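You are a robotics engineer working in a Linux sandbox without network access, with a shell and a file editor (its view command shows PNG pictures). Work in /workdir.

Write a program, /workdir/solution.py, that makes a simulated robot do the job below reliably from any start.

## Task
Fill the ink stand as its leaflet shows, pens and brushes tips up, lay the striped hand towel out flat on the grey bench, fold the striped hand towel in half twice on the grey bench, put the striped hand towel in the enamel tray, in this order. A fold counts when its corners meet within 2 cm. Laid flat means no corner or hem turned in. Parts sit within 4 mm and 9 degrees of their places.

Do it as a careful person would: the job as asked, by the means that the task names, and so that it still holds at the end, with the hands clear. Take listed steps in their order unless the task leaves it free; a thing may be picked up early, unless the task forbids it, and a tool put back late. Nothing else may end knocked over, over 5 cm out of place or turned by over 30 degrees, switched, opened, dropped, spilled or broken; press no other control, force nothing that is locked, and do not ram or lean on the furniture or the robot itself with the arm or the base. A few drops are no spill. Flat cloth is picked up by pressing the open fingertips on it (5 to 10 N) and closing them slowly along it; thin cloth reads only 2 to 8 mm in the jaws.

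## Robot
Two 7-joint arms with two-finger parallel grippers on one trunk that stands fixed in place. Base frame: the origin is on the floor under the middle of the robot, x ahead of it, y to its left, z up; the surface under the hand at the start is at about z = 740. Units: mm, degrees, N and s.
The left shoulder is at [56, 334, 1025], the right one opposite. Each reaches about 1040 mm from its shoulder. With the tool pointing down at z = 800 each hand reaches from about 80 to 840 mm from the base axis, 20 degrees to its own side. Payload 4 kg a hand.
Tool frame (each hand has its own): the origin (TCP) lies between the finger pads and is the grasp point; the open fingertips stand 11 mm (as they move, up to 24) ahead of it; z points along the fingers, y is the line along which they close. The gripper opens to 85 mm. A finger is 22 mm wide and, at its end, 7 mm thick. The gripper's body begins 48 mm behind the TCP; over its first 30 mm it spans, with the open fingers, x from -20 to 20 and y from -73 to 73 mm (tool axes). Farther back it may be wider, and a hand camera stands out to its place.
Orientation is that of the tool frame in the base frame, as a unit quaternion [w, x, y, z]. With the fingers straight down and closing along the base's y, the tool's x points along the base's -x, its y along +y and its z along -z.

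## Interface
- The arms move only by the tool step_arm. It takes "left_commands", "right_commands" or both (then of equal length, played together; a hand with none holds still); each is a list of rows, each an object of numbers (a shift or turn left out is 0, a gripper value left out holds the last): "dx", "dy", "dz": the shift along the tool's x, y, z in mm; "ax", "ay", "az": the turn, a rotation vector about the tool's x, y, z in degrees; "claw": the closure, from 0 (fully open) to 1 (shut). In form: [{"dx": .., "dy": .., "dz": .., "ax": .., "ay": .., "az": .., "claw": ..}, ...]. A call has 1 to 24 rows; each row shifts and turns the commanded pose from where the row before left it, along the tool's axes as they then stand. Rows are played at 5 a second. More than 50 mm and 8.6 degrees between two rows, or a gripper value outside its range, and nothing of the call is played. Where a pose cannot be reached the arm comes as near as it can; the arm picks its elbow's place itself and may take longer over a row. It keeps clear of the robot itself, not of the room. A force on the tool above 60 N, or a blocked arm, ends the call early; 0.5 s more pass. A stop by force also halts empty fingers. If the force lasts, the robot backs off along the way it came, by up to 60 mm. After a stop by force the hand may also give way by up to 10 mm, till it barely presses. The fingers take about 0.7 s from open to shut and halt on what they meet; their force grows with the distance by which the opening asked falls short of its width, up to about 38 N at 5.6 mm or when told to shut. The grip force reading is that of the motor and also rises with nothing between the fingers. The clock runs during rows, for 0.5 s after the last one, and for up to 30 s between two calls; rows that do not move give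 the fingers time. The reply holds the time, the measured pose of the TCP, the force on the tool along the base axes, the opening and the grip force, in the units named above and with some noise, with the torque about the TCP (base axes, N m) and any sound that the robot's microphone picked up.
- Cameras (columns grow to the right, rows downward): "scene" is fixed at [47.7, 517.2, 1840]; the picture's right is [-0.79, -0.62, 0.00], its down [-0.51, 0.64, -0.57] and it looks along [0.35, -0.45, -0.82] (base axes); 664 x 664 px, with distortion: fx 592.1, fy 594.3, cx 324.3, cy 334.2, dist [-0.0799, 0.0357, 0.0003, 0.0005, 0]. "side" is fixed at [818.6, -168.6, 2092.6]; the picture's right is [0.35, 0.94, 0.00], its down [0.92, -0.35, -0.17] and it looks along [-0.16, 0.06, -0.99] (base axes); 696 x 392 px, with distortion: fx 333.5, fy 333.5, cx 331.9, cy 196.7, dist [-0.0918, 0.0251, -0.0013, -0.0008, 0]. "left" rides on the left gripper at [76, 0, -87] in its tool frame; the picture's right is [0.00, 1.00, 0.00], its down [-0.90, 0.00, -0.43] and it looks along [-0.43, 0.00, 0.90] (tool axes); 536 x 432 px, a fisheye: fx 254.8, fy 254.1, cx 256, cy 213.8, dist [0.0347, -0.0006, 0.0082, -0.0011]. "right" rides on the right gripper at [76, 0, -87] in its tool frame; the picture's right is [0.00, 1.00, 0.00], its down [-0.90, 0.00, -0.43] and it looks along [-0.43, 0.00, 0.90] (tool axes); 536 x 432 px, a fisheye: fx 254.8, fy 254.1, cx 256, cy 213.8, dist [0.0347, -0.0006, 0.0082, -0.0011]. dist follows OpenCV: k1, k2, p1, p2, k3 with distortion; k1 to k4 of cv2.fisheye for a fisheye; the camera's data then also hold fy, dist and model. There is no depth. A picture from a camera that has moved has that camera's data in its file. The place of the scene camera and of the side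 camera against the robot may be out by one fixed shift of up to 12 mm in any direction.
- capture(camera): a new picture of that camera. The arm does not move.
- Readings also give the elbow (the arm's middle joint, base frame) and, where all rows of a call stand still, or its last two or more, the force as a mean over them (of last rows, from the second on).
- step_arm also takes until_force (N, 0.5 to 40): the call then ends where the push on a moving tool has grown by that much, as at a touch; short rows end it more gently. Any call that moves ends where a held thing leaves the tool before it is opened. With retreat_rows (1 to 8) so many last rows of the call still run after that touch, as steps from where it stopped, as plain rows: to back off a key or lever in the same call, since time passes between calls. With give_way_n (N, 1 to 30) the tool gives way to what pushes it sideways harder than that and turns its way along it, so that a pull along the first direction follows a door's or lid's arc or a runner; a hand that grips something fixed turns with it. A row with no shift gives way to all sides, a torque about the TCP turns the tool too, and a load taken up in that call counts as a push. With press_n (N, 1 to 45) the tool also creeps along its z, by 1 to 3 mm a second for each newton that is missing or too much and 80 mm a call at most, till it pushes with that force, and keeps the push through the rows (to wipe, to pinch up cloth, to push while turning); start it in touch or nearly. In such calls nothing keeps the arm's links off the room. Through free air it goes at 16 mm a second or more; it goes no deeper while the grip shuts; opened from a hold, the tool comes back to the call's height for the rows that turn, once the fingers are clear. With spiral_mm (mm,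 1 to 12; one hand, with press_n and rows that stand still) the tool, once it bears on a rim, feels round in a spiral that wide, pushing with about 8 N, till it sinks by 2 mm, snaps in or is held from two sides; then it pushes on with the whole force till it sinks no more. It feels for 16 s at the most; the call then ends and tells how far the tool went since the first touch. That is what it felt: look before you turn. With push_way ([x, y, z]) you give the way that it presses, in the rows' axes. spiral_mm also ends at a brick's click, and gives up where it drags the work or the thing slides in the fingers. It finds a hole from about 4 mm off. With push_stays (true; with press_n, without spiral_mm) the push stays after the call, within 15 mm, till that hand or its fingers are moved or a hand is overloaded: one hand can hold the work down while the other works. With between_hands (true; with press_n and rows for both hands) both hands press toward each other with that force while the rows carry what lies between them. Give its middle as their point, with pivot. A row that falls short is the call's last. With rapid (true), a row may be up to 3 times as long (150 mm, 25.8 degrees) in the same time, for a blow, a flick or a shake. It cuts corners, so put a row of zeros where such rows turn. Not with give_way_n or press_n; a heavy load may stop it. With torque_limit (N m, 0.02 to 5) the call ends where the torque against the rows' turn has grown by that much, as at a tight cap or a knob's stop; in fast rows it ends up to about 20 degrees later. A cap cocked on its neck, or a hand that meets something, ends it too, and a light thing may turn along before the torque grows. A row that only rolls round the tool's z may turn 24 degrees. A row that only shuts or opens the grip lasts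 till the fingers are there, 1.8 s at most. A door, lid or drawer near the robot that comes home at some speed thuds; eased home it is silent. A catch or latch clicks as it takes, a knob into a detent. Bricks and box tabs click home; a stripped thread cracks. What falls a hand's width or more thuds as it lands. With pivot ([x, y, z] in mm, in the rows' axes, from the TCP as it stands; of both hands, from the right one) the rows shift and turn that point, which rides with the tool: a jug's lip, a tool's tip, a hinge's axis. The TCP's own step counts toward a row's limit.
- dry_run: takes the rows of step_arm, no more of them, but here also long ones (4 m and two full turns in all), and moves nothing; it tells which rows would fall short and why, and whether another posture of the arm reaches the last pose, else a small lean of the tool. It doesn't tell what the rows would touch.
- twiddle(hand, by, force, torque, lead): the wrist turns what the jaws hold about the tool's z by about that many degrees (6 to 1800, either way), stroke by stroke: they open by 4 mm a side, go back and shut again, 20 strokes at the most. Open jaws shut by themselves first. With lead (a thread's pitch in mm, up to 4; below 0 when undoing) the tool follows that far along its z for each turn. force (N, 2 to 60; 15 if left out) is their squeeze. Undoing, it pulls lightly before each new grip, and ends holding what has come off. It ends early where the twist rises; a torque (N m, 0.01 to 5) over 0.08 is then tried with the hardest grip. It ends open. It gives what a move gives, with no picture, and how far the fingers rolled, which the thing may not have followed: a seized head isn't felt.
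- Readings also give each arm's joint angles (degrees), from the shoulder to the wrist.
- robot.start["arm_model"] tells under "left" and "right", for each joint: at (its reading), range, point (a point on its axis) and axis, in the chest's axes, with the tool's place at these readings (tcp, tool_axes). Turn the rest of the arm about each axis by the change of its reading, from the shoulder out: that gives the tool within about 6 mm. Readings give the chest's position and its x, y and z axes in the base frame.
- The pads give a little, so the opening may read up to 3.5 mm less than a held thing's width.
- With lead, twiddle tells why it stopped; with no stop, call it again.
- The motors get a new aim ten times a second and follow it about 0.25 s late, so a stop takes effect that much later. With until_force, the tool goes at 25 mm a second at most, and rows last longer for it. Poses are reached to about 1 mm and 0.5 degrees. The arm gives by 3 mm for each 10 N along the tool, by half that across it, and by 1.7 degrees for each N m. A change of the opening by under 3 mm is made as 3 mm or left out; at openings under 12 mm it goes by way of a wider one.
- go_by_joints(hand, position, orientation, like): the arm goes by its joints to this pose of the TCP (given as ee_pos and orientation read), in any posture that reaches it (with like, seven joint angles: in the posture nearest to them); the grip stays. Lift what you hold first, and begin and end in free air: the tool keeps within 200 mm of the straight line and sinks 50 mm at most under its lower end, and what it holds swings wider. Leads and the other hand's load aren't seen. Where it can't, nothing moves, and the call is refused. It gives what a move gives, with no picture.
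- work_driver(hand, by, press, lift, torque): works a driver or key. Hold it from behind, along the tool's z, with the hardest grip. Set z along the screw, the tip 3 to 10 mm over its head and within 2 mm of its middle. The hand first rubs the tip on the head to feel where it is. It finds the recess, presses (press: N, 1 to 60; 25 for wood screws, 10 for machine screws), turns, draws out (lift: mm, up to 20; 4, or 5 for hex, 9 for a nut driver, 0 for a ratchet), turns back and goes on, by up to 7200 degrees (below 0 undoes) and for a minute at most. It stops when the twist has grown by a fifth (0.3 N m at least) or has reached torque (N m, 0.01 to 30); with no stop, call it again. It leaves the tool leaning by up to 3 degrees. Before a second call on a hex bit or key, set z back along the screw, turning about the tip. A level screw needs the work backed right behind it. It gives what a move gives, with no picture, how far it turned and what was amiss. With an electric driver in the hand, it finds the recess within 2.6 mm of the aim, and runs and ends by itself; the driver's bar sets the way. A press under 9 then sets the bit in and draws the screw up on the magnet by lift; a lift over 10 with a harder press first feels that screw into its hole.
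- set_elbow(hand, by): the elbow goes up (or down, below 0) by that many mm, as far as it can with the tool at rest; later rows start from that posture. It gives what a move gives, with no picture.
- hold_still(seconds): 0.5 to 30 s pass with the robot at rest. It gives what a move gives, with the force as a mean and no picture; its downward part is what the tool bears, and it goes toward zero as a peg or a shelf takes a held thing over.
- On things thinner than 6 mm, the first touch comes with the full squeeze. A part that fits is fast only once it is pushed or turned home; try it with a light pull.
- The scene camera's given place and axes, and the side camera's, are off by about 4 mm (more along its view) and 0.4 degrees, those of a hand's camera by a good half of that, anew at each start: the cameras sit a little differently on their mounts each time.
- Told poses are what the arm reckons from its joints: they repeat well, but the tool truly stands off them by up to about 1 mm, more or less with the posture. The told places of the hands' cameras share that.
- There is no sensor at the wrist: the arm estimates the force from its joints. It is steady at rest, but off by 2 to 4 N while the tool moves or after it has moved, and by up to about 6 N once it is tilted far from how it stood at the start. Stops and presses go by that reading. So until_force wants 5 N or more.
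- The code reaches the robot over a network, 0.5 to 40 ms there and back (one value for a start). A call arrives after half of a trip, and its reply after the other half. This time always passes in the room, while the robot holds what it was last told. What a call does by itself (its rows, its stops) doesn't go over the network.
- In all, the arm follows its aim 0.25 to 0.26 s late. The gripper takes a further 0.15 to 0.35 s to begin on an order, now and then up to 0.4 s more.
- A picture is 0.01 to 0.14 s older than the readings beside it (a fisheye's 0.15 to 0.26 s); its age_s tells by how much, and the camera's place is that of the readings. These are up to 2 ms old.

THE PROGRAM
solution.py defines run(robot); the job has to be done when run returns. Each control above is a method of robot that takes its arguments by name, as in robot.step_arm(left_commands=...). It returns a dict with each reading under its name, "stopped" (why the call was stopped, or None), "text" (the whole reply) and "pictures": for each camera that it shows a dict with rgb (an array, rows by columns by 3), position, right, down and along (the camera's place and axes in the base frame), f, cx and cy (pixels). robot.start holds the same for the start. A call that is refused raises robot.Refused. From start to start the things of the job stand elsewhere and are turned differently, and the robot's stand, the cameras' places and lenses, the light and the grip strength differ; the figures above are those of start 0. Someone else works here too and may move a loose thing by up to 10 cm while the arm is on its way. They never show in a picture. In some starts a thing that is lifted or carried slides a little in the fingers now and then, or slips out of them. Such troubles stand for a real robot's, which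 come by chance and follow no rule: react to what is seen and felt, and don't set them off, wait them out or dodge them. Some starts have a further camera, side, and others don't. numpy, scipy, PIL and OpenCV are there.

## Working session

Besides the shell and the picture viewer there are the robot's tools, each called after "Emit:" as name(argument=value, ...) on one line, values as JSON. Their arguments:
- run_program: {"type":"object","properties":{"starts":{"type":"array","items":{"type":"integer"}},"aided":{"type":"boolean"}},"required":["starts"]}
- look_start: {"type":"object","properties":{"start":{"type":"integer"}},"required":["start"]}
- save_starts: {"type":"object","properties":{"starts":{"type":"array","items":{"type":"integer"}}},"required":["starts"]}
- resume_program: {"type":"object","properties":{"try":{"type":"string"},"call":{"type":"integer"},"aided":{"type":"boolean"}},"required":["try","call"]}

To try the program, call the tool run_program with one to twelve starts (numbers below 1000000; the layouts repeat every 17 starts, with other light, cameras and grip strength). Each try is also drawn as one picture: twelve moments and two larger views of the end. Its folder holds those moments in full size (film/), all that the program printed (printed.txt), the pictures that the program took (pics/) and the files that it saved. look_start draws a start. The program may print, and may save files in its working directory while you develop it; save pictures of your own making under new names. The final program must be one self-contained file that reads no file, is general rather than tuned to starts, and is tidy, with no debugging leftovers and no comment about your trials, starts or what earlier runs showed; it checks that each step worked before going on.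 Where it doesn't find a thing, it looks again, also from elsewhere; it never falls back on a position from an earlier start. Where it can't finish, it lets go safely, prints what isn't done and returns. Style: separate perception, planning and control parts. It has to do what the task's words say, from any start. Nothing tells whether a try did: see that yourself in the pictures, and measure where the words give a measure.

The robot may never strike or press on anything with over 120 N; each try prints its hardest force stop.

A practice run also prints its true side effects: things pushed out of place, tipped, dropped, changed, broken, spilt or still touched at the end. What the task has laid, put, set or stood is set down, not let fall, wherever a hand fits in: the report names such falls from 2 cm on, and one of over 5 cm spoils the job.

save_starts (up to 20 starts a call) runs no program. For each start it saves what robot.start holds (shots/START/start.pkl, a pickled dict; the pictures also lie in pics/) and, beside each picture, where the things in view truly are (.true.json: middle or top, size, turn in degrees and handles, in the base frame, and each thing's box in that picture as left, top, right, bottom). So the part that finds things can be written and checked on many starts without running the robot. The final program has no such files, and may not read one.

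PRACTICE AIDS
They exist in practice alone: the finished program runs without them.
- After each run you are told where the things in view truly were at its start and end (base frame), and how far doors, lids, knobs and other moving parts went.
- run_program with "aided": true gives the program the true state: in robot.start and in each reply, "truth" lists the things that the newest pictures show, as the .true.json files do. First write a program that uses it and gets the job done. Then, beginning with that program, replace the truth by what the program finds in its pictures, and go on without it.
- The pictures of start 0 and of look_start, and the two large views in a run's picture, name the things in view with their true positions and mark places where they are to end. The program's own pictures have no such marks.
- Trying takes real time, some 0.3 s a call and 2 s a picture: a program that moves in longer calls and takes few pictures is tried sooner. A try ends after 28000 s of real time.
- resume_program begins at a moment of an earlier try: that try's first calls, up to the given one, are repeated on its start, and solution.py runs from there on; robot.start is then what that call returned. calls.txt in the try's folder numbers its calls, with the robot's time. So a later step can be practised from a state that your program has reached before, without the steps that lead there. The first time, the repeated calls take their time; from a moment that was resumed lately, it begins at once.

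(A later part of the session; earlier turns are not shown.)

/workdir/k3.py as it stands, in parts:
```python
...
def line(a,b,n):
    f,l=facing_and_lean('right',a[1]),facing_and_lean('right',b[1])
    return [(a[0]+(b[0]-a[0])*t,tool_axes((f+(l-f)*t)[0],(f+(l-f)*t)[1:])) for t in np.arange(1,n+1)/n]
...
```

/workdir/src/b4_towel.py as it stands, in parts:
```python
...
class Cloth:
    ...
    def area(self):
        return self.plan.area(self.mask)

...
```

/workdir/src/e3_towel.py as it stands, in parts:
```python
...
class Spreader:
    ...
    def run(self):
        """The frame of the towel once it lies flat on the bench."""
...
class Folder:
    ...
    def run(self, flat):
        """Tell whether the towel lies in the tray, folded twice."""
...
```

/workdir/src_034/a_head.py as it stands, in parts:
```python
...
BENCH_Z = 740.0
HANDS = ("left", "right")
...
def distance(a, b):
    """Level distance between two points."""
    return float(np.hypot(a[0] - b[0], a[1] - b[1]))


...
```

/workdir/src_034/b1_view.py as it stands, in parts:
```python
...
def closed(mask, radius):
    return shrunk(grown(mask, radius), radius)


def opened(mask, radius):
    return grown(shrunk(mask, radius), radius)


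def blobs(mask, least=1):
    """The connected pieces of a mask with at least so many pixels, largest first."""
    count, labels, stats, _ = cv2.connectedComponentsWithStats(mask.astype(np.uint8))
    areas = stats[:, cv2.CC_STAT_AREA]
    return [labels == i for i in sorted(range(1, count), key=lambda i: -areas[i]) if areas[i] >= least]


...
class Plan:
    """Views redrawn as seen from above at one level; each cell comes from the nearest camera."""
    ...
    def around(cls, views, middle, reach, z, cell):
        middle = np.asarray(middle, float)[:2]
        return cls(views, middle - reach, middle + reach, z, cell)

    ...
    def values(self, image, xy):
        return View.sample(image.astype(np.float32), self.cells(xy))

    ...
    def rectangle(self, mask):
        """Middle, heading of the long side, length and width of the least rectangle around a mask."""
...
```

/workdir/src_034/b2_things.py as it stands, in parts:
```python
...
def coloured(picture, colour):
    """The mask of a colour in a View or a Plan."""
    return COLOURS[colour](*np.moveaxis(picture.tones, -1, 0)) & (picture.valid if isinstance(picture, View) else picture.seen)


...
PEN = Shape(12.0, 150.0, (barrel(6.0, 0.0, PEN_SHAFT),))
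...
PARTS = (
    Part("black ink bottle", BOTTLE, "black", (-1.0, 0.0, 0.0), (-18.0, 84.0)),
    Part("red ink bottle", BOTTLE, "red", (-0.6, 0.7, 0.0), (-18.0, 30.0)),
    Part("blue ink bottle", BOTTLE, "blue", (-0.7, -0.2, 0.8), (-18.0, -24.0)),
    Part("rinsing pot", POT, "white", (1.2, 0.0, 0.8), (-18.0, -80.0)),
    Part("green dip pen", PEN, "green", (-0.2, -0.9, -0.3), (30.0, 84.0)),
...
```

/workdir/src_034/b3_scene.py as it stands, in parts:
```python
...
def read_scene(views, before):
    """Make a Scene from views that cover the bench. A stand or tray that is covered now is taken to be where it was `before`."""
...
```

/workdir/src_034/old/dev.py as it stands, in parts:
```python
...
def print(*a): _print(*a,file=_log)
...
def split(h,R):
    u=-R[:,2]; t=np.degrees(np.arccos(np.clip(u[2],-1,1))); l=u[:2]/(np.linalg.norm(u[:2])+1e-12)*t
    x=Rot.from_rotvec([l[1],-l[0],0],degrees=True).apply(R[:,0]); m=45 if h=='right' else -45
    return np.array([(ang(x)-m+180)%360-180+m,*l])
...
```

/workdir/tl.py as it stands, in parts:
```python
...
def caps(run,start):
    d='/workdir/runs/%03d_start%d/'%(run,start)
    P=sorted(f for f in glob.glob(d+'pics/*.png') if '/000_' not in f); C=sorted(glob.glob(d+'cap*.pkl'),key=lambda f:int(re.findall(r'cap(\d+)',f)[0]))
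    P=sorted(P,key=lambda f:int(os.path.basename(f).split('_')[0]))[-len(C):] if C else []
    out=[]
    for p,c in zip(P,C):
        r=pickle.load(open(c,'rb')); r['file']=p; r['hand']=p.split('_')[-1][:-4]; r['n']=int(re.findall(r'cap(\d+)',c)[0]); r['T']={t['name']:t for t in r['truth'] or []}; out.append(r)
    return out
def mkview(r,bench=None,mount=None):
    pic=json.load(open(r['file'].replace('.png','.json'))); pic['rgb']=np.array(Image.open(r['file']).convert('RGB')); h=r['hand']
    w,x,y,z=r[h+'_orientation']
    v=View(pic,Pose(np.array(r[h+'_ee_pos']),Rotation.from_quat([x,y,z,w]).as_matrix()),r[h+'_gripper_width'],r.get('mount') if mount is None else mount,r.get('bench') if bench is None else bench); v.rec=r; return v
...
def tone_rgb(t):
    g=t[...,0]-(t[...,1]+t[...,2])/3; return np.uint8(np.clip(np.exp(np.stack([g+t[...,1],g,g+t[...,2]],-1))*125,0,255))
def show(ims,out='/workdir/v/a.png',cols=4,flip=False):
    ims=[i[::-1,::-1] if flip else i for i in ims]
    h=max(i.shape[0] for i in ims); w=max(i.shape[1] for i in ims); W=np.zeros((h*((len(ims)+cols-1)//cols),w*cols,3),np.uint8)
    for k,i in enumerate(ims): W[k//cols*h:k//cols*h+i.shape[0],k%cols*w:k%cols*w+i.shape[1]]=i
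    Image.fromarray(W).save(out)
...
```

```bash
cd /workdir && cat src/b2_things.py
```

```text
# --------------------------------------------------------------------------------------
# Perception: the things on the bench
# --------------------------------------------------------------------------------------

STAND_SIZE = np.array([92.0, 224.0])
STAND_TOP = BENCH_Z + 26.0
SEAT_Z = BENCH_Z + 6.0
BOARD_TOP = BENCH_Z + 9.0
TRAY_SIZE = np.array([240.0, 190.0])
TRAY_TOP = BENCH_Z + 25.0
TRAY_FLOOR = BENCH_Z + 4.0
PEN_SHAFT = 104.5

# Each colour as a test on brightness, red/green and blue/green, relative to the bench.
COLOURS = {
    "bench": lambda light, red, blue: (abs(light) < 0.25) & (abs(red) < 0.045) & (abs(blue) < 0.05),
    "black": lambda light, red, blue: (light < -0.42) & (abs(red - 0.03) < 0.13) & (abs(blue) < 0.13),
    "red": lambda light, red, blue: (red > 0.52) & (blue > -0.3) & (blue < 0.25),
    "blue": lambda light, red, blue: (blue > 0.33) & (red < 0.1) & (blue + red > 0.17),
    "green": lambda light, red, blue: (red < -0.22) & (blue < -0.25),
    "orange": lambda light, red, blue: (red > 0.4) & (blue < -0.5),
    "purple": lambda light, red, blue: (red > 0.2) & (blue > 0.28),
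    "yellow": lambda light, red, blue: (red > 0.0) & (red < 0.32) & (blue < -0.7),
    "white": lambda light, red, blue: (light > 0.14) & (abs(red - 0.05) < 0.075) & (abs(blue + 0.01) < 0.075),
    "brown": lambda light, red, blue: (light < -0.1) & (red > 0.15) & (red < 0.52) & (blue > -0.4) & (blue < 0.0),
    "wood": lambda light, red, blue: (light > -0.1) & (red > 0.11) & (red < 0.3) & (blue > -0.5) & (blue < -0.18),
    "stripe": lambda light, red, blue: (blue - red > 0.16) & (blue > 0.04) & (red < -0.04) & (blue + red < 0.17),
    "cream": lambda light, red, blue: (light > -0.55) & (red > 0.045) & (red < 0.19) & (blue < -0.045) & (blue > -0.21),
}


def coloured(picture, colour):
    """The mask of a colour in a View or a Plan."""
    return COLOURS[colour](*np.moveaxis(picture.tones, -1, 0)) & (picture.valid if isinstance(picture, View) else picture.seen)


def ring_points(radius, z, count=16):
    return np.array([at(way(angle) * radius, z) for angle in np.arange(count) * 360.0 / count])


@dataclass(frozen=True, eq=False)
class Shape:
    """A kind of part. Its frame has the origin in the middle of its foot and z along its axis."""
    width: float
    height: float
    pieces: tuple


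def barrel(radius, low, high):
    return np.vstack([ring_points(radius, low), ring_points(radius, high)])


BOTTLE = Shape(32.0, 55.0, (box_points((-16, -16, 0), (16, 16, 39)), barrel(11.0, 39.0, 55.0)))
POT = Shape(38.0, 52.0, (barrel(19.0, 0.0, 52.0),))
PEN = Shape(12.0, 150.0, (barrel(6.0, 0.0, PEN_SHAFT),))


@dataclass(frozen=True, eq=False)
class Part:
    """`shade` weighs the tones so that the part stands out; `seat` is in the stand's frame (x to its back)."""
    name: str
    shape: Shape
    colour: str
    shade: tuple
    seat: tuple


# What the leaflet shows, in the order of its steps.
PARTS = (
    Part("black ink bottle", BOTTLE, "black", (-1.0, 0.0, 0.0), (-18.0, 84.0)),
    Part("red ink bottle", BOTTLE, "red", (-0.6, 0.7, 0.0), (-18.0, 30.0)),
    Part("blue ink bottle", BOTTLE, "blue", (-0.7, -0.2, 0.8), (-18.0, -24.0)),
    Part("rinsing pot", POT, "white", (1.2, 0.0, 0.8), (-18.0, -80.0)),
    Part("green dip pen", PEN, "green", (-0.2, -0.9, -0.3), (30.0, 84.0)),
    Part("orange dip pen", PEN, "orange", (0.0, 0.8, -0.5), (30.0, 30.0)),
    Part("purple ink brush", PEN, "purple", (0.0, 0.3, 0.8), (30.0, -24.0)),
    Part("yellow ink brush", PEN, "yellow", (0.0, 0.0, -0.8), (30.0, -80.0)),
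)


def level_frame(xy, z, yaw):
    return Pose(at(xy, z), turn_z(yaw))


def footprint(frame, size):
    return frame.place(np.array([[1, 1, 0], [-1, 1, 0], [-1, -1, 0], [1, -1, 0]]) * at(np.asarray(size) / 2, 0))[:, :2]


def tilt_of(pose):
    return float(np.degrees(np.arccos(np.clip(pose.axes[2, 2], -1.0, 1.0))))


def lying_frame(foot, z, top_heading):
    """The frame of a part on its side, its y level."""
    axis = at(way(top_heading), 0.0)
    return Pose(at(foot, z), np.array([-UP, np.cross(UP, axis), axis]).T)


def find_leaflet(plan):
    """Frame at the middle of the leaflet's foot (x to its back), and the mask that it hides."""
    pieces = blobs(closed(coloured(plan, "white"), 8 / plan.cell), 4000 / plan.cell ** 2)
    far = [piece for piece in pieces if plan.xy[piece][:, 0].min() > 560]
    if not far:
        return None, np.zeros(plan.seen.shape, bool)
    mask = hull_of(far[0])
    points = plan.xy[mask]
    hull = cv2.convexHull(points.astype(np.float32))[:, 0]
    edges = np.roll(hull, -1, 0) - hull
    near_side = ((hull + edges / 2)[:, 0] < points[:, 0].mean() + 30.0) & (np.abs(edges[:, 0]) < np.abs(edges[:, 1]))
    yaw = wrap(heading(edges[np.argmax(np.linalg.norm(edges, axis=1) * near_side)]) + 90.0, 180.0)
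    depth, along = points @ way(yaw), points @ way(yaw + 90.0)
    foot = along[depth < depth.min() + 25.0]
    return level_frame(way(yaw) * depth.min() + way(yaw + 90.0) * (foot.min() + foot.max()) / 2, BENCH_Z, yaw), grown(mask, 10 / plan.cell)


def find_stand(plan, hidden=None):
    """The stand's top, roughly, from its brown outline."""
    brown = coloured(plan, "brown") if hidden is None else coloured(plan, "brown") & ~hidden
    for piece in blobs(closed(opened(brown, 3 / plan.cell), 8 / plan.cell), 5000 / plan.cell ** 2):
        middle, angle, length, width = plan.rectangle(piece)
        if 195 < length < 265 and 60 < width < 135 and abs(wrap(angle - 90.0, 180.0)) < 50:
            return level_frame(middle, STAND_TOP, wrap(angle - 90.0, 180.0))
    return None


def stand_edges():
    """Points on the edges of the stand's top, their normals away from the hollow, and which are its outline."""
    points, normals, outline = [], [], []

    def rectangle(middle, size, counts, is_outline):
        for axis in (0, 1):
            for sign in (1.0, -1.0):
                for share in np.linspace(-0.4, 0.4, counts[axis]):
                    normal, along = np.eye(2)[axis] * sign, np.eye(2)[1 - axis]
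                    points.append(middle + (normal / 2 + along * share) * size)
                    normals.append(normal)
                    outline.append(is_outline)

    rectangle(np.zeros(2), STAND_SIZE, (20, 10), True)
    for part in PARTS:
        if part.shape is BOTTLE:
            rectangle(np.array(part.seat), np.array([33.0, 33.0]), (5, 5), False)
            continue
        radius, count = (19.3, 20) if part.shape is POT else (6.5, 12)
        for normal in ring_points(1.0, 0.0, count)[:, :2]:
            points.append(part.seat + normal * radius)
            normals.append(normal)
            outline.append(False)
    return np.c_[points, np.zeros(len(points))], np.c_[normals, np.zeros(len(points))], np.array(outline)


def rising_edges(view, camera, image, points, normals, reach):
    """For each point the pixel where `image` rises most steeply along its normal, and by how much per mm."""
    offsets = np.arange(-reach, reach + 0.01, 0.25)
    pixels = view.project(points[:, None] + offsets[None, :, None] * normals[:, None], camera)
    slopes = 4.0 * ndimage.gaussian_filter1d(view.sample(image, pixels), 3.0, axis=1, order=1, mode="nearest")
    best, index = slopes.argmax(1), np.arange(len(points))
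    clear = (best > 0) & (best < len(offsets) - 1) & view.sees(pixels).all(1)
    return pixels[index, best], slopes[index, best] * clear


def fit_stand(views, stand, calibrate=False):
    """Fit the stand's edges in the views; returns its frame, the mount error and the share of edges that agree."""
    points, normals, outline = stand_edges()
    greys = [view.rgb.astype(np.float32).mean(-1) for view in views]
    browns = [coloured(view, "brown").astype(np.float32) for view in views]
    benches = [(np.abs(view.tones[..., 1]) < 0.06).astype(np.float32) * (view.tones[..., 0] < 0.12) for view in views]
    values = np.r_[stand.point[:2], stand.yaw, np.zeros(6 if calibrate else 0)]

    def placed(values):
        frame = level_frame(values, STAND_TOP, values[2])
        cameras = [view.corrected(values[3:]) if calibrate else view.camera for view in views]
        return frame.place(points), normals @ frame.axes.T, cameras

    def misses(values):
        world, _, cameras = placed(values)
        parts = [((view.project(world[use], camera) - found) * across).sum(1)
                 for view, camera, (use, found, across) in zip(views, cameras, matches)]
        return np.concatenate(parts + ([values[3:] / [4, 4, 6, 0.5, 0.5, 0.5]] if calibrate else []))

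    for reach in (9.0, 5.0, 3.0, 2.0):
        world, outward, cameras = placed(values)
        matches = []
        for view, camera, grey, brown, bench in zip(views, cameras, greys, browns, benches):
            found, rise = rising_edges(view, camera, grey, world, outward, reach)
            step = (view.project(world + outward, camera) - view.project(world - outward, camera)) / 2
            beyond, before = found + 4.0 * step, found - 4.0 * step
            clean = np.where(outline, view.sample(brown, before) * view.sample(bench, beyond), view.sample(brown, beyond)) > 0.5
            faces_away = ((camera.point - world) * outward).sum(1) < np.where(outline, 0.0, 7.0)
            use = clean & faces_away & (rise > 1.5)
            matches.append((use, found[use], step[use] / (step[use] ** 2).sum(1)[:, None]))
        if sum(use.sum() for use, _, _ in matches) < 30:
            return stand, np.zeros(6), 0.0
        values = least_squares(misses, values, loss="cauchy", f_scale=reach / 6).x
    agreeing = (np.abs(misses(values)) < 0.8).sum() / (len(points) * len(views))
    return level_frame(values, STAND_TOP, values[2]), values[3:], float(agreeing)


def find_board(plan):
    for piece in blobs(closed(opened(coloured(plan, "wood"), 5 / plan.cell), 25 / plan.cell), 25000 / plan.cell ** 2):
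        middle, angle, length, width = plan.rectangle(piece)
        return level_frame(middle, BOARD_TOP, angle), np.array([length, width])
    return None, None


def find_tray(plan, hidden=None):
    """The tray's rim, from its broad white floor."""
    white = coloured(plan, "white") if hidden is None else coloured(plan, "white") & ~hidden
    white = closed(white, 10 / plan.cell) & ~grown(coloured(plan, "stripe"), 6 / plan.cell)
    for piece in blobs(opened(white, 28 / plan.cell), 22000 / plan.cell ** 2):
        middle, angle, length, width = plan.rectangle(piece)
        if 205 < length < 275 and 160 < width < 225:
            return level_frame(middle, TRAY_TOP, angle)
    return None


def find_towel(plan, hidden):
    """The mask of the towel: the cream and blue patch that has the most stripes."""
    stripes = coloured(plan, "stripe") & ~hidden
    cloth = (coloured(plan, "cream") | stripes | coloured(plan, "white")) & ~hidden
    pieces = blobs(opened(closed(cloth, 4 / plan.cell), 4 / plan.cell), 3000 / plan.cell ** 2)
    best = max(pieces, key=lambda piece: (piece & stripes).sum(), default=None)
    if best is None or plan.area(best & stripes) < 200:
        return None
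    return ndimage.binary_fill_holes(best)


def whiteness(tones):
    return tones[..., 0] - np.maximum(0.0, tones[..., 1] - 0.1) - np.maximum(0.0, -tones[..., 2] - 0.07)


def rim_contrast(plan):
    """For each cell, how much a pot's rim around it is whiter than what lies inside and outside it."""
    white = whiteness(plan.tones)
    cells = np.stack(np.indices(white.shape)[::-1], -1).astype(np.float32)
    sectors = []
    for angle in range(0, 360, 30):
        inner, rim, outer = (View.sample(white, cells + way(angle) * radius / plan.cell) for radius in (12.0, 17.3, 23.0))
        sectors.append(np.minimum(rim - inner, 0.3) + np.minimum(rim - outer, 0.3) - 0.5 * np.maximum(0.0, 0.1 - rim))
    return np.sort(sectors, 0)[1:7].mean(0) * plan.seen


def part_spots(part, views, low, high, hidden):
    """Places where a part may be, the likeliest first; `hidden(plan)` masks what is known to be something else."""
    plan = Plan(views, low, high, BENCH_Z + {BOTTLE: 35.0, POT: 54.0, PEN: 20.0}[part.shape], 2.0)
    free = plan.seen & ~hidden(plan)
    if part.shape is POT:
        score = rim_contrast(plan) * free
        peaks = (score > 0.12) & (score == ndimage.maximum_filter(score, 15))
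        return [plan.xy[peaks][index] for index in np.argsort(-score[peaks])]
    spots = []
    mask = closed(opened(coloured(plan, part.colour) & free, 1), 2)
    for piece in blobs(mask, 250 / plan.cell ** 2):
        middle, _, length, width = plan.rectangle(piece)
        if part.shape is PEN and 50 < length < 190 and width < 28:
            spots.append((abs(length - PEN_SHAFT), middle))
        elif part.shape is BOTTLE and length < 85 and width > 20:
            spots.append((abs(np.log(plan.area(piece) / 1300.0)), middle))
    return [middle for _, middle in sorted(spots, key=lambda spot: spot[0])]


def outline_of(shape, pose, view):
    """Pixels along the outline of a part in a picture, and the outward normals there."""
    hulls = [cv2.convexHull(view.project(pose.place(piece)).astype(np.float32))[:, 0] for piece in shape.pieces]
    edges = [np.roll(hull, -1, 0) - hull for hull in hulls]
    lengths = [np.linalg.norm(edge, axis=1) + 1e-6 for edge in edges]
    outward = [edge[:, ::-1] * [1.0, -1.0] / length[:, None] for edge, length in zip(edges, lengths)]
    pixels, normals = [], []
    for index, (hull, edge, length) in enumerate(zip(hulls, edges, lengths)):
        ends = np.cumsum(length)
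        along = np.arange(0.5, ends[-1], 1.5)
        which = np.searchsorted(ends, along)
        points = hull[which] + edge[which] * (1.0 - (ends[which] - along) / length[which])[:, None]
        bare = np.ones(len(points), bool)
        for other in set(range(len(hulls))) - {index}:
            bare &= ((points[:, None] - hulls[other]) * outward[other]).sum(-1).max(1) > 0.0
        pixels.append(points[bare])
        normals.append(outward[index][which][bare])
    return np.vstack(pixels), np.vstack(normals)


def outline_contrast(view, shade, pixels, normals):
    """How much more the inside of an outline looks like the part than the outside, from -1 to 1."""
    step = view.sample(shade, pixels - 1.5 * normals) - view.sample(shade, pixels + 1.5 * normals)
    seen = view.sees(pixels)
    return (np.tanh(step / 0.45) * seen).sum(-1) / np.maximum(seen.sum(-1), 0.7 * seen.shape[-1])


def slide_outline(shape, start, view, shade, reach):
    """The best contrast over level shifts of a part, and the frame that gives it."""
    pixels, normals = outline_of(shape, start, view)
    steps = np.arange(-reach, reach + 0.1, 1.5)
    shifts = np.stack(np.meshgrid(steps, steps, [0.0]), -1).reshape(-1, 3)
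    middle = start.place(UP * shape.height / 2)
    moved = view.project(middle + shifts) - view.project(middle)
    contrast = outline_contrast(view, shade, pixels[None, ::2] + moved[:, None], normals[None, ::2])
    return float(contrast.max()), start.shifted(shifts[contrast.argmax()])


def settle_outline(shape, start, views, shades, level):
    """Shift and turn a part till its outlines have the most contrast; with `level` it only turns about the vertical."""
    middle = start.place(UP * shape.height * 0.45)

    def posed(values):
        swing = turn(np.array([0.0, 0.0, values[3]] if level else [values[4], values[5], values[3]]) * 120.0 / shape.height)
        shift = values[:3] * [1.0, 1.0, 2.0 * (len(views) > 1)]
        return Pose(middle + shift + swing @ (start.point - middle), swing @ start.axes)

    def cost(values):
        pose = posed(values)
        contrasts = [outline_contrast(view, shade, *outline_of(shape, pose, view)) for view, shade in zip(views, shades)]
        return 0.001 * values[2] ** 2 - np.mean(contrasts)

    count = 4 if level else 6
    simplex = np.vstack([np.zeros(count), np.diag([1.5, 1.5, 2.0, 1.5, 4.0, 4.0][:count])])
    fit = minimize(cost, simplex[0], method="Nelder-Mead", options={"initial_simplex": simplex, "xatol": 0.1, "fatol": 0.002})
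    return float(-fit.fun), posed(fit.x)


def pen_tip_first(view, pose):
    """Turn a pen's frame end for end if the ferrule and nib show beyond its foot."""
    def contrast(start, sign):
        line = pose.place(np.outer(start + sign * np.arange(4.0, 34.0, 2.0), UP))
        beside = unit(np.cross(pose.axes[:, 2], UP)) * 8.0
        pixels = [view.project(line + beside * side) for side in (0, 1, -1)]
        middle, left, right = (view.sample(view.tones, row) for row in pixels)
        seen = view.sees(np.stack(pixels)).all(0)
        change = np.minimum(np.linalg.norm(middle - left, axis=1), np.linalg.norm(middle - right, axis=1))
        return change[seen].mean() if seen.sum() > 4 else 0.12

    if contrast(0.0, -1.0) > contrast(PEN_SHAFT, 1.0):
        return Pose(pose.place(UP * PEN_SHAFT), pose.axes * [1.0, -1.0, -1.0])
    return pose


def fit_pot(views, spot, feet=(BENCH_Z, SEAT_Z, BOARD_TOP, STAND_TOP)):
    """An upright pot, from its rim."""
    def best_at(top, near, reach, cell):
        plans = [Plan.around([view], near, reach + 25.0, top, cell) for view in views]
        score = np.mean([rim_contrast(plan) for plan in plans], 0) * plans[0].near(near, reach)
        score = cv2.GaussianBlur(score.astype(np.float32), (0, 0), 0.8 / cell)
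        return float(score.max()), plans[0].xy.reshape(-1, 2)[score.argmax()], top

    _, middle, top = max((best_at(foot + POT.height, spot, 25.0, 1.0) for foot in feet), key=lambda found: found[0])
    score, middle, top = best_at(top, middle, 4.0, 0.4)
    return level_frame(middle, top - POT.height, 0.0) if score > 0.15 else None


def fit_part(part, views, spot):
    """The frame of a part near `spot`, standing, lying or leaning; None unless the views agree with it."""
    shape = part.shape
    if shape is POT:
        standing = fit_pot(views, spot)
        if standing is not None:
            return standing
    shades = [view.tones @ np.float32(part.shade) for view in views]
    if shape is PEN:
        plan = Plan.around(views[:1], spot, 90.0, BENCH_Z + 20.0, 1.0)
        pieces = blobs(opened(coloured(plan, part.colour), 2), 400)
        if not pieces:
            return None
        middle, angle, _, _ = plan.rectangle(pieces[0])
        starts = [lying_frame(middle - way(angle) * PEN_SHAFT / 2, BENCH_Z + z, angle) for z in (6.0, 24.0)]
    else:
        starts = [lying_frame(spot - way(angle) * 22.0, BENCH_Z + shape.width / 2 + 2.0, angle) for angle in range(0, 360, 10)]
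        if shape is BOTTLE:
            starts += [level_frame(spot, BENCH_Z + z, angle) for angle in range(0, 90, 6) for z in (0.0, 9.0)]
    rough = sorted((slide_outline(shape, start, views[0], shades[0], 21.0) for start in starts), key=lambda fit: -fit[0])
    contrast, pose = max((settle_outline(shape, start, views, shades, True) for _, start in rough[:3]), key=lambda fit: fit[0])
    if len(views) > 1 and contrast < 0.6:
        more, leaning = settle_outline(shape, pose, views, shades, False)
        if more > contrast + 0.07 and abs(tilt_of(leaning) - tilt_of(pose)) > 7.0:
            contrast, pose = more, leaning
    fit_part.miss = contrast
    if contrast < 0.3:
        return None
    return pen_tip_first(views[0], pose) if shape is PEN else pose


def find_foot(view, part, near):
    """Where an upright pen stands on the stand's top: seen on that level, it is a band that ends at its near side."""
    toward = at(unit((view.camera.point - near)[:2]), 0.0)
    along, beside = np.arange(-35.0, 22.0, 0.25), np.arange(-16.0, 16.1, 0.25)
    pixels = view.project(at(near, STAND_TOP) + along[:, None, None] * toward + beside[:, None] * np.cross(UP, toward))
    tones = view.sample(view.tones, pixels)
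    own, ground = (COLOURS[colour](*np.moveaxis(tones, -1, 0)) for colour in (part.colour, "brown"))
    if own.sum() < 1000 or ground.sum() < 1000:
        return None
    own, ground = (np.median(tones[mask], 0)[1:] for mask in (own, ground))
    band = blobs(opened((tones[..., 1:] - ground) @ (own - ground) > 0.5 * (own - ground) @ (own - ground), 5))[0]
    end = np.flatnonzero(band.sum(1) >= 12)[-1]
    if not 60 < end < len(along) - 4:
        return None
    middle = beside[np.nonzero(band[end - 56:end - 28])[1]].mean()
    return at(near, STAND_TOP) + (along[end] - 4.5) * toward + middle * np.cross(UP, toward)


def find_hole(view, near):
    """The middle of a pen hole in the stand's top."""
    plan = Plan.around([view], near, 19.0, STAND_TOP, 0.25)
    radius = np.hypot(*(np.indices((73, 73)) - 36.0)) * plan.cell
    hollow, rim = (radius > 3.5) & (radius < 6.0), (radius > 7.0) & (radius < 9.0)
    kernel = (rim / rim.sum() - hollow / hollow.sum()).astype(np.float32)
    score = cv2.filter2D(plan.tones[..., 0], -1, kernel) * plan.near(near, 8.0)
    find_hole.score = score.max()
    return at(plan.xy.reshape(-1, 2)[score.argmax()], STAND_TOP) if score.max() > 0.08 else None
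```

```bash
cd /workdir && ls runs/046_start29/pics | grep -E "^44[0-4]"; ls runs/046_start29/pics | tail -4; ls runs/046_start30/pics | wc -l; cat tl.py | head -40; cat mont.py
```

```text
440_right.json
440_right.png
444_right.json
444_right.png
680_right.json
680_right.png
683_right.json
683_right.png
220
import glob,pickle,json,os,sys,re
from PIL import Image
for _f in ['a_head']+sorted(os.path.basename(f)[:-3] for f in glob.glob('/workdir/src/[bc][0-9]*.py')): exec(compile(open('/workdir/src/%s.py'%_f).read(),_f,'exec'))
np.set_printoptions(precision=2,suppress=True,linewidth=220)
def caps(run,start):
    d='/workdir/runs/%03d_start%d/'%(run,start)
    P=sorted(f for f in glob.glob(d+'pics/*.png') if '/000_' not in f); C=sorted(glob.glob(d+'cap*.pkl'),key=lambda f:int(re.findall(r'cap(\d+)',f)[0]))
    P=sorted(P,key=lambda f:int(os.path.basename(f).split('_')[0]))[-len(C):] if C else []
    out=[]
    for p,c in zip(P,C):
        r=pickle.load(open(c,'rb')); r['file']=p; r['hand']=p.split('_')[-1][:-4]; r['n']=int(re.findall(r'cap(\d+)',c)[0]); r['T']={t['name']:t for t in r['truth'] or []}; out.append(r)
    return out
def mkview(r,bench=None,mount=None):
    pic=json.load(open(r['file'].replace('.png','.json'))); pic['rgb']=np.array(Image.open(r['file']).convert('RGB')); h=r['hand']
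    w,x,y,z=r[h+'_orientation']
    v=View(pic,Pose(np.array(r[h+'_ee_pos']),Rotation.from_quat([x,y,z,w]).as_matrix()),r[h+'_gripper_width'],r.get('mount') if mount is None else mount,r.get('bench') if bench is None else bench); v.rec=r; return v
def views(run,start,want=None):
    B={}; out=[]
    for r in caps(run,start):
        if r['hand'] not in HANDS: continue
        if want and r['hand'] in B and not want(r): continue
        v=mkview(r,B.get(r['hand'])); B.setdefault(r['hand'],v.bench_tone)
        if not want or want(r): out.append(v)
    return out
def tone_rgb(t):
    g=t[...,0]-(t[...,1]+t[...,2])/3; return np.uint8(np.clip(np.exp(np.stack([g+t[...,1],g,g+t[...,2]],-1))*125,0,255))
def show(ims,out='/workdir/v/a.png',cols=4,flip=False):
    ims=[i[::-1,::-1] if flip else i for i in ims]
    h=max(i.shape[0] for i in ims); w=max(i.shape[1] for i in ims); W=np.zeros((h*((len(ims)+cols-1)//cols),w*cols,3),np.uint8)
    for k,i in enumerate(ims): W[k//cols*h:k//cols*h+i.shape[0],k%cols*w:k%cols*w+i.shape[1]]=i
    Image.fromarray(W).save(out)
S13=[0,1,2,3,4,7,8,10,12,13,14,16]
def rawview(png,opening=85.0):
    pic=json.load(open(png.replace('.png','.json'))); pic['rgb']=np.array(Image.open(png).convert('RGB'))
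    C=np.array([pic['right'],pic['down'],pic['along']]).T; M=np.array([[0,1,0],[-.9026,0,-.4305],[-.4305,0,.9026]]).T; R=C@M.T
    return View(pic,Pose(np.array(pic['position'])-R@CAMERA_MOUNT,R),opening)
def draw(C,corners,truth=None,size=None):
    im=np.ascontiguousarray(tone_rgb(C.plan.tones)); P=C.plan; q=lambda p:tuple(int(round(a)) for a in P.cells(p))
    for p in C.outline()[::2]: im[q(p)[1],q(p)[0]]=(255,255,0)
    for c in corners:
import sys
from PIL import Image
# mont.py out cols scale files...
out,cols,sc=sys.argv[1],int(sys.argv[2]),float(sys.argv[3])
ims=[Image.open(f).convert('RGB') for f in sys.argv[4:]]
ims=[im.resize((int(im.width*sc),int(im.height*sc)),Image.LANCZOS) for im in ims]
w=max(i.width for i in ims);h=max(i.height for i in ims)
W=Image.new('RGB',(w*cols,h*((len(ims)+cols-1)//cols)))
for i,im in enumerate(ims): W.paste(im,(w*(i%cols),h*(i//cols)))
W.save(out)
```

```bash
cd /workdir && python3 - <<'EOF'
from tl import *
import subprocess
fs=[]
for st,n in ((29,442),(30,566),(33,451),(33,532),(29,183),(28,145)):
    c=[r for r in caps(46,st) if abs(r['n']-n)<=2 and 'lower_pen' in r['tag']]
    if c: fs.append(c[0]['file']); print(st,n,c[0]['right_joint angles'],c[0]['right_ee_pos'])
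subprocess.run(['python3','mont.py','v/a.png','3','0.8']+fs)
EOF
```

```text
29 442 [-7.2, 62.6, -21.8, 60.2, -20.5, 70.5, -67.5] [631.4, -120.1, 832.0]
30 566 [-3.4, 48.9, 1.3, 87.5, -51.0, 56.7, -54.8] [606.7, -170.3, 834.7]
33 451 [11.4, 51.3, 21.9, 84.1, -64.4, 67.5, -51.9] [621.1, -140.6, 838.8]
33 532 [8.9, 50.9, 18.1, 85.7, -62.9, 63.9, -52.1] [619.8, -147.8, 831.0]
29 183 [-7.5, 51.2, -25.3, 91.2, -36.2, 32.2, -78.7] [609.0, -66.4, 830.2]
28 145 [-5.7, 64.2, -30.3, 61.7, -14.6, 63.1, -76.7] [631.2, -59.2, 828.4]
```

View /workdir/v/a.png

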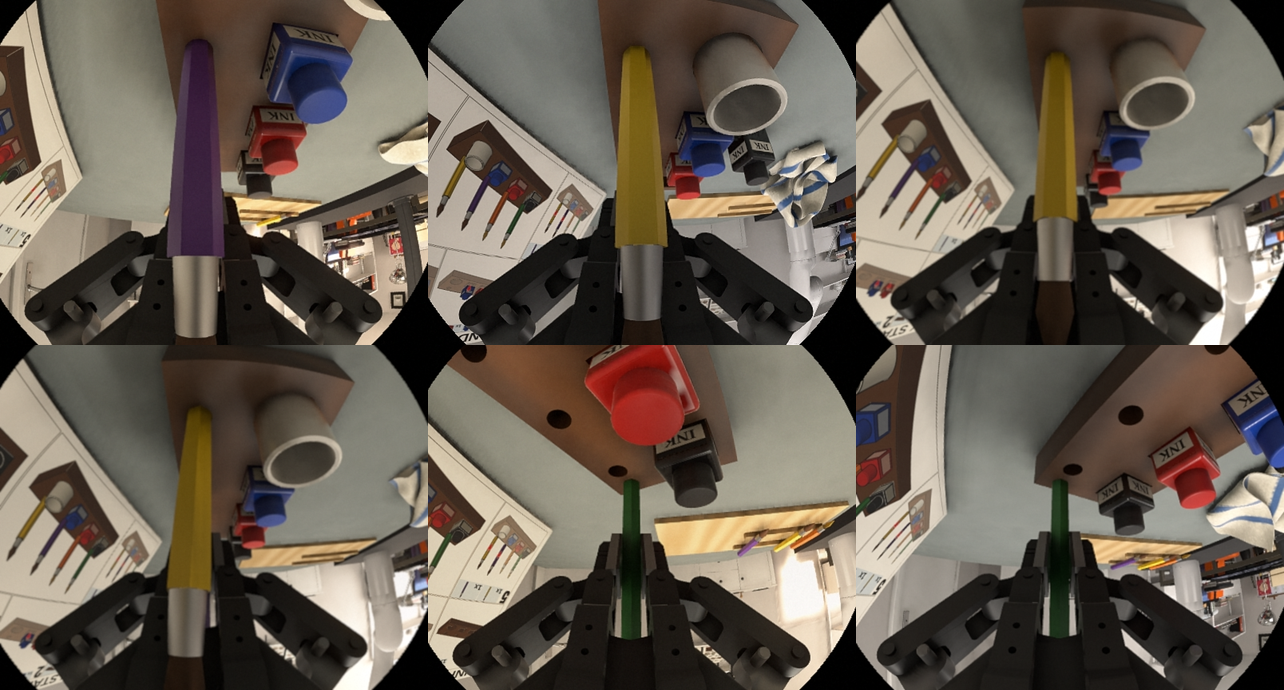

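```bash
cd /workdir && cat src/b3_scene.py && sed -n 1,202p src/b1_view.py
```

```text
@dataclass
class Scene:
    """What is known of the bench: from a survey, and from closer looks since."""
    plan: Plan
    bench: np.ndarray
    bare: np.ndarray
    front: float
    leaflet: Pose
    behind: np.ndarray
    stand: Pose
    board: Pose
    board_size: np.ndarray
    tray: Pose
    towel: np.ndarray = None
    spots: dict = field(default_factory=dict)
    seated: set = field(default_factory=set)

    def resample(self, mask, plan):
        return self.plan.values(mask, plan.xy) > 0.5

    def furniture(self, plan, tray=True):
        """Mask in another plan of all that cannot be the towel on the bench."""
        mask = ~self.resample(self.bench & ~self.behind, plan)
        if self.board is not None:
            mask |= plan.inside(footprint(self.board, self.board_size + 4.0)) & ~coloured(plan, "stripe") & (plan.tones[..., 2] < -0.15)
        if tray and self.tray is not None:
            mask |= plan.inside(footprint(self.tray, TRAY_SIZE + 14.0))
        return mask

    def floor_under(self, xy):
        for frame, size, z in ((self.stand, STAND_SIZE, STAND_TOP), (self.board, self.board_size, BOARD_TOP), (self.tray, TRAY_SIZE, TRAY_FLOOR)):
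            if frame is not None and (np.abs(frame.local(at(xy, 0.0))[:2]) < size / 2).all():
                return z
        return BENCH_Z

    def towel_middle(self):
        return None if self.towel is None else self.plan.xy[self.towel].mean(0)

    def towel_seen(self, cloth):
        """Where the towel lay before, the bench is bare now."""
        if self.towel is not None:
            self.bare |= grown(self.towel, 8) & self.bench
        mask = cloth.plan.values(cloth.mask, self.plan.xy) > 0.5
        self.towel = mask if mask.any() else None

    def towel_moved(self, place):
        """Till it is seen again, the towel is taken to lie about a place."""
        if self.towel is not None:
            self.bare |= grown(self.towel, 8) & self.bench
        self.towel = self.plan.inside(footprint(place, (200.0, 260.0)))

    def seat_of(self, part, turned=0.0):
        return level_frame(self.stand.place(at(part.seat, 0.0)), SEAT_Z, self.stand.yaw + turned)


SURVEY_LOW, SURVEY_HIGH = (150.0, -860.0), (1000.0, 580.0)


def find_bench(plan, before):
    """The mask of the bench's top and the x of its front edge, which things may hide in part."""
    grey = opened(closed(coloured(plan, "bench"), 2), 6)
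    bench = hull_of(blobs(grey, 1)[0]) if before is None else grown(before.bench, 4)
    columns = (grey & bench).any(0) & (np.abs(plan.xy[0, :, 1] - plan.xy[bench][:, 1].mean()) < 450.0)
    front = float(np.percentile(plan.xy[(grey & bench)[:, columns].argmax(0), 0, 0], 30))
    return (bench if before is None else before.bench) & (plan.xy[..., 0] >= front), front


def read_scene(views, before):
    """Make a Scene from views that cover the bench. A stand or tray that is covered now is taken to be where it was `before`."""
    plan = Plan(views, SURVEY_LOW, SURVEY_HIGH, BENCH_Z + 20.0, 2.0)
    ground = Plan(views, SURVEY_LOW, SURVEY_HIGH, BENCH_Z, 2.0)
    bench, front = find_bench(ground, before)
    leaflet, behind = find_leaflet(plan)
    board, board_size = find_board(plan)
    shaded = (np.abs(plan.tones[..., 1:]) < 0.06).all(-1) & (plan.tones[..., 0] < 0.15) & (plan.tones[..., 0] > -0.4)
    scene = Scene(plan, bench, closed(shaded & plan.seen, 3) & bench, front, leaflet, behind, find_stand(plan, behind),
                  board, board_size, find_tray(plan, behind | ~grown(bench, 20)))
    if before is not None:
        scene.stand, scene.tray, scene.seated = scene.stand or before.stand, scene.tray or before.tray, before.seated
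    scene.towel = find_towel(plan, scene.furniture(plan))
    for part in PARTS:
        if part not in scene.seated:
            scene.spots[part] = loose_spots(part, views, scene, SURVEY_LOW, SURVEY_HIGH)
    return scene


def loose_spots(part, views, scene, low, high):
    """Places on the bench where a part may be; those on the stand or the towel come last."""
    spots = part_spots(part, views, low, high, lambda plan: ~scene.resample(shrunk(scene.bench, 5) & ~scene.behind, plan))
    inner = shrunk(scene.towel, 8) if scene.towel is not None else np.zeros_like(scene.bench)

    def doubt(spot):
        return (scene.floor_under(spot) == STAND_TOP) + float(scene.plan.values(inner, spot))

    return sorted(spots, key=doubt)


def shows_seated(view, scene, part):
    """Whether the part shows where its seat would put it."""
    seat = scene.seat_of(part)
    if part.shape is POT:
        found = fit_pot([view], seat.point[:2], (SEAT_Z,))
        return found is not None and distance(found.point, seat.point) < 5.0
    points = np.outer(np.arange(60.0, 101.0, 4.0), UP) if part.shape is PEN else ring_points(6.0, BOTTLE.height)
    pixels = view.project(seat.place(points))
    light, red, blue = view.sample(view.tones, pixels).T
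    if part.colour == "black":
        return bool(np.mean((np.abs(red - 0.03) < 0.1) & (light < 0.0)) > 0.7)
    return bool(view.sample(grown(coloured(view, part.colour), 1).astype(np.float32), pixels).mean() > 0.6)


# --------------------------------------------------------------------------------------
# Perception: pictures
# --------------------------------------------------------------------------------------

def box_points(low, high, steps=2):
    axes = [np.linspace(a, b, steps) for a, b in zip(low, high)]
    return np.stack(np.meshgrid(*axes), -1).reshape(-1, 3)


def gripper_parts(opening):
    """Convex pieces that cover the gripper, in its tool frame."""
    half, tip = opening / 2, FINGER_REACH + 2.0 - 13.0 * (opening / 85.0) ** 3
    parts = [box_points((-30, -32, -80), (30, 32, -60), 5), box_points((-20, -20, -60), (20, 20, -48), 5)]
    for sign in (1, -1):
        pad = box_points((-13, half - 2, tip - 42), (13, half + 11, tip), 3)
        knuckle = box_points((-15, half, tip - 56), (15, half + 30, tip - 36), 3)
        root = box_points((-20, 8, -72), (20, 48 + half * 0.6, -56), 3)
        parts += [piece * [1, sign, 1] for piece in (pad, np.vstack([knuckle, root]))]
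    return parts


def disc(radius):
    size = 2 * int(round(radius)) + 1
    return cv2.getStructuringElement(cv2.MORPH_ELLIPSE, (size, size))


def grown(mask, radius):
    return cv2.dilate(mask.astype(np.uint8), disc(radius)) > 0


def shrunk(mask, radius):
    return cv2.erode(mask.astype(np.uint8), disc(radius)) > 0


def closed(mask, radius):
    return shrunk(grown(mask, radius), radius)


def opened(mask, radius):
    return grown(shrunk(mask, radius), radius)


def blobs(mask, least=1):
    """The connected pieces of a mask with at least so many pixels, largest first."""
    count, labels, stats, _ = cv2.connectedComponentsWithStats(mask.astype(np.uint8))
    areas = stats[:, cv2.CC_STAT_AREA]
    return [labels == i for i in sorted(range(1, count), key=lambda i: -areas[i]) if areas[i] >= least]


def hull_of(mask):
    filled = np.zeros(mask.shape, np.uint8)
    if mask.any():
        cv2.fillConvexPoly(filled, cv2.convexHull(cv2.findNonZero(mask.astype(np.uint8))), 1)
    return filled > 0


class View:
    """A hand camera's picture, with its colours taken relative to the bench.

    `tones` holds for each pixel the log brightness, log red/green and log blue/green, all
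    zero on the bench, so they do not depend on the light or on the camera's colour cast.
    """

    def __init__(self, picture, tool, opening, mount_error=None, bench_tone=None):
        self.tool = tool
        self.focal = np.array([picture["f"], picture["fy"]], float)
        self.centre = np.array([picture["cx"], picture["cy"]], float)
        self.dist = np.array(picture["dist"], float)
        axes = np.array([picture["right"], picture["down"], picture["along"]], float).T
        self.told = Pose(np.array(picture["position"], float), axes)
        self.camera = self.corrected(np.zeros(6) if mount_error is None else mount_error)
        self.rgb = np.asarray(picture["rgb"])
        self.valid = self._unobstructed(opening)
        self.tones, self.bench_tone = self._relative_tones(bench_tone)

    def corrected(self, mount_error):
        """The camera's frame, given the shift and turn of its mount (camera axes)."""
        return Pose(self.told.place(mount_error[:3]), self.told.axes @ turn(mount_error[3:]))

    def project(self, points, camera=None):
        local = (camera or self.camera).local(points)
        radius = np.hypot(local[..., 0], local[..., 1]) + 1e-9
        angle = np.arctan2(radius, local[..., 2])
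        bent = angle * np.polyval([*self.dist[::-1], 1.0], angle * angle)
        return local[..., :2] * (bent / radius)[..., None] * self.focal + self.centre

    def rays(self, pixels):
        plane = (np.asarray(pixels, float) - self.centre) / self.focal
        bent = np.linalg.norm(plane, axis=-1) + 1e-9
        angle = bent.copy()
        for _ in range(4):
            angle = bent / np.polyval([*self.dist[::-1], 1.0], angle * angle)
        local = np.concatenate([plane * (np.sin(angle) / bent)[..., None], np.cos(angle)[..., None]], -1)
        return local @ self.camera.axes.T

    def on_level(self, pixels, z):
        """Where the rays of these pixels meet the level z."""
        rays = self.rays(pixels)
        return self.camera.point + rays * ((z - self.camera.point[2]) / np.minimum(rays[..., 2], -1e-3))[..., None]

    @staticmethod
    def sample(image, pixels):
        pixels = np.asarray(pixels, np.float32)
        grid = pixels if pixels.ndim == 3 else pixels.reshape(1, -1, 2)
        values = cv2.remap(image, grid[..., 0], grid[..., 1], cv2.INTER_LINEAR)
        return values.reshape(pixels.shape[:-1] + image.shape[2:])

    def sees(self, pixels):
        return self.sample(self.valid.astype(np.uint8) * 255, pixels) > 250

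    def _unobstructed(self, opening):
        rows, columns = np.indices(self.rgb.shape[:2])
        inside = np.hypot((columns - self.centre[0]) / self.focal[0], (rows - self.centre[1]) / self.focal[1]) < 1.1
        mask = inside.astype(np.uint8)
        for part in gripper_parts(opening):
            cv2.fillConvexPoly(mask, cv2.convexHull(np.int32(self.project(self.tool.place(part)))), 0)
        return shrunk(mask, 3)

    def _relative_tones(self, bench_tone):
        logs = np.log(cv2.GaussianBlur(self.rgb.astype(np.float32), (0, 0), 0.7) + 6.0)
        tones = np.stack([logs.mean(-1), logs[..., 0] - logs[..., 1], logs[..., 2] - logs[..., 1]], -1)
        pixels = np.stack(np.meshgrid(np.arange(0, logs.shape[1], 5), np.arange(0, logs.shape[0], 5)), -1).reshape(-1, 2)
        ground = self.on_level(pixels, BENCH_Z)
        usable = self.valid & ~grown(self.rgb.max(-1) > 240, 2)
        pixels = pixels[usable[pixels[:, 1], pixels[:, 0]] & (ground[:, 0] > 230) & (ground[:, 0] < 900) & (np.abs(ground[:, 1] + 100) < 600)]
        samples = cv2.blur(tones, (5, 5))[pixels[:, 1], pixels[:, 0]]
        if bench_tone is None:
            seeds = samples[::max(1, len(samples) // 200)]
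            votes = (np.abs(samples[None] - seeds[:, None]) < [0.15, 0.03, 0.03]).all(-1).sum(1)
            bench_tone = seeds[votes.argmax()]
        bench = (np.abs(samples - bench_tone) < [0.45, 0.05, 0.05]).all(-1)
        if bench.sum() < 150:
            return (tones - bench_tone).astype(np.float32), bench_tone

        def terms(u, v):
            u, v = (u - self.centre[0]) / self.focal[0], (v - self.centre[1]) / self.focal[1]
            return np.stack([np.ones_like(u), u, v, u * u, u * v, v * v], -1)

        design, bright = terms(pixels[:, 0], pixels[:, 1]), samples[:, 0]
        shading = np.array([np.percentile(bright[bench], 22), 0, 0, 0, 0, 0])
        for width in (0.2, 0.15, 0.12, 0.08):
            use = bench & (np.abs(bright - design @ shading) < width)
            shading = np.linalg.solve(design[use].T @ design[use] + np.diag([1e-6] + [2.0] * 5), design[use].T @ bright[use])
        bench_tone = np.median(samples[use], 0)
        rows, columns = np.indices(logs.shape[:2])
        tones[..., 0] -= terms(columns, rows) @ shading
        tones[..., 1:] -= bench_tone[1:]
        return tones.astype(np.float32), bench_tone


class Plan:
    """Views redrawn as seen from above at one level; each cell comes from the nearest camera."""

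    def __init__(self, views, low, high, z, cell):
        self.low, self.cell, self.z = np.array(low, float), cell, z
        rows, columns = np.indices(np.ceil((np.array(high) - self.low) / cell).astype(int))
        self.xy = np.stack([rows, columns], -1) * cell + self.low
        points = np.concatenate([self.xy, np.full(rows.shape + (1,), z)], -1)
        self.tones = np.zeros(rows.shape + (3,), np.float32)
        self.slant = np.full(rows.shape, np.inf)
        for view in views:
            pixels = view.project(points)
            slant = np.linalg.norm(self.xy - view.camera.point[:2], axis=-1) / (view.camera.point[2] - z)
            better = view.sees(pixels) & (slant < self.slant)
            self.tones[better] = view.sample(view.tones, pixels)[better]
            self.slant[better] = slant[better]
        self.seen = np.isfinite(self.slant)

    @classmethod
    def around(cls, views, middle, reach, z, cell):
        middle = np.asarray(middle, float)[:2]
        return cls(views, middle - reach, middle + reach, z, cell)

    def cells(self, xy):
        """Points as (column, row), the order that OpenCV uses."""
        return ((np.asarray(xy, float)[..., :2] - self.low) / self.cell)[..., ::-1]

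    def points(self, cells):
        return np.asarray(cells, float)[..., ::-1] * self.cell + self.low

    def values(self, image, xy):
        return View.sample(image.astype(np.float32), self.cells(xy))

    def area(self, mask):
        return float(mask.sum()) * self.cell ** 2

    def inside(self, outline):
        mask = np.zeros(self.seen.shape, np.uint8)
        cv2.fillPoly(mask, [np.int32(np.round(self.cells(outline)))], 1)
        return mask > 0

    def near(self, point, radius):
        return np.linalg.norm(self.xy - np.asarray(point, float)[:2], axis=-1) < radius

    def rectangle(self, mask):
        """Middle, heading of the long side, length and width of the least rectangle around a mask."""
        middle, (first, second), angle = cv2.minAreaRect(self.xy[mask].astype(np.float32))
        if first < second:
            first, second, angle = second, first, angle + 90.0
        return np.array(middle), wrap(angle, 180.0), first + self.cell, second + self.cell
```

```bash
cd /workdir && cat > sv.py <<'EOF'
# evaluate the surveys of recorded runs: python3 sv.py RUN [RUN..]
from tl import *
def surveys(run,start):
    C=[r for r in caps(run,start) if r['hand'] in HANDS]; B={}; out=[]; cur=[]
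    for r in C:
        if r['tag'].startswith('survey'):
            v=mkview(r,B.get(r['hand'])); B.setdefault(r['hand'],v.bench_tone); cur.append(v)
            if len(cur)==3: yield cur; cur=[]
def truth(V):
    T={}
    for v in V: T.update(v.rec['T'])
    return T
if __name__=='__main__':
  for run in map(int,sys.argv[1:]):
    for d in sorted(glob.glob('runs/%03d_start*'%run)):
        st=int(d.split('start')[1]); S=None; line=[]
        for k,V in enumerate(surveys(run,st)):
            if k>3: break
            try: S=read_scene(V,S)
            except Exception as e: line.append('CRASH %s'%e); continue
            T=truth(V); bad=[]
            for p in PARTS:
                t=T.get(p.name)
                if not t: bad.append(p.colour+':unseen'); continue
                if 'ink stand' in T and distance(t['centre'],T['ink stand']['centre'])<100 and t['tilt']<5 and t['centre'][2]>768: continue
                ds=[distance(s,t['centre']) for s in S.spots[p]]; ok=[i for i,x in enumerate(ds) if x<(45 if p.shape is PEN else 30)]
                if not ok: bad.append(p.colour+':MISS')
                elif ok[0]: bad.append(p.colour+':#%d'%ok[0])
            for n,x in (('stand',S.stand),('tray',S.tray),('board',S.board),('towel',S.towel),('leaflet',S.leaflet)):
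                if x is None: bad.append('no '+n)
            line.append('[%d %s]'%(V[0].rec['n'],' '.join(bad)))
        print(run,st,st%17,*line,flush=True)
EOF
time python3 sv.py 46
```

```text
46 17 0 [4 ] [391 ] [438 ]
46 19 2 [5 ] [25 ] [45 ] [304 ]
46 20 3 [4 ] [24 black:#1] [45 ]
46 21 4 [5 ]
46 24 7 [4 ] [24 ] [289 ]
46 25 8 [5 ] [25 ]
46 26 9 [4 ] [227 ]
46 27 10 [5 yellow:MISS] [25 yellow:MISS] [414 yellow:MISS] [434 yellow:MISS]
46 28 11 [5 ]
46 29 12 [4 orange:MISS yellow:MISS] [24 orange:MISS yellow:MISS] [69 orange:MISS yellow:MISS] [192 orange:MISS yellow:MISS]
46 30 13 [5 black:unseen] [25 black:MISS] [45 black:MISS] [64 black:MISS]
46 33 16 [4 ] [24 ]
real	0m45.704s
user	0m46.023s
sys	0m3.211s
```

```bash
cd /workdir && python3 - <<'EOF'
from sv import *
ims=[]
for st,k,part,z in ((27,0,PARTS[7],20),(29,0,PARTS[5],20),(30,1,PARTS[0],35),(30,3,PARTS[0],35)):
    V=list(surveys(46,st))[k]; T=truth(V); c=np.array(T[part.name]['centre'])
    P=Plan.around(V,c,110,BENCH_Z+z,2.0)
    im=cv2.resize(tone_rgb(P.tones),None,fx=3,fy=3,interpolation=cv2.INTER_NEAREST)
    m=coloured(P,part.colour)
    if st==29: m|=coloured(P,'yellow')
    m2=closed(opened(m,1),2)
    mm=np.zeros(m.shape+(3,),np.uint8); mm[m]=(120,120,120); mm[m2]+=np.uint8([100,100,0])
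    ims+= [im,cv2.resize(mm,None,fx=3,fy=3,interpolation=cv2.INTER_NEAREST)]
    print(st,c,P.values(P.tones[...,0],c),P.values(P.tones[...,1],c),P.values(P.tones[...,2],c),[ (round(P.rectangle(b)[2]),round(P.rectangle(b)[3]),P.area(b)) for b in blobs(m2,30)])
    if st==29: c=np.array(T[PARTS[7].name]['centre']); print(c,[P.values(P.tones[...,i],c) for i in range(3)])
show(ims,cols=4,flip=True)
EOF
```

```text
27 [307. 214. 764.] 0.12769489 0.05603176 -0.6554393 [(50, 14, 604.0)]
29 [314. 164. 764.] -0.049034767 0.35116953 -0.45294127 []
[357. 164. 764.] [array(0.15, dtype=float32), array(0.02, dtype=float32), array(-0.5, dtype=float32)]
30 [ 498. -127.  767.] -0.62349325 0.055494953 0.02233472 [(201, 61, 3348.0)]
30 [ 498. -127.  767.] -0.61160433 0.051362343 0.038916845 [(196, 61, 3396.0)]
```

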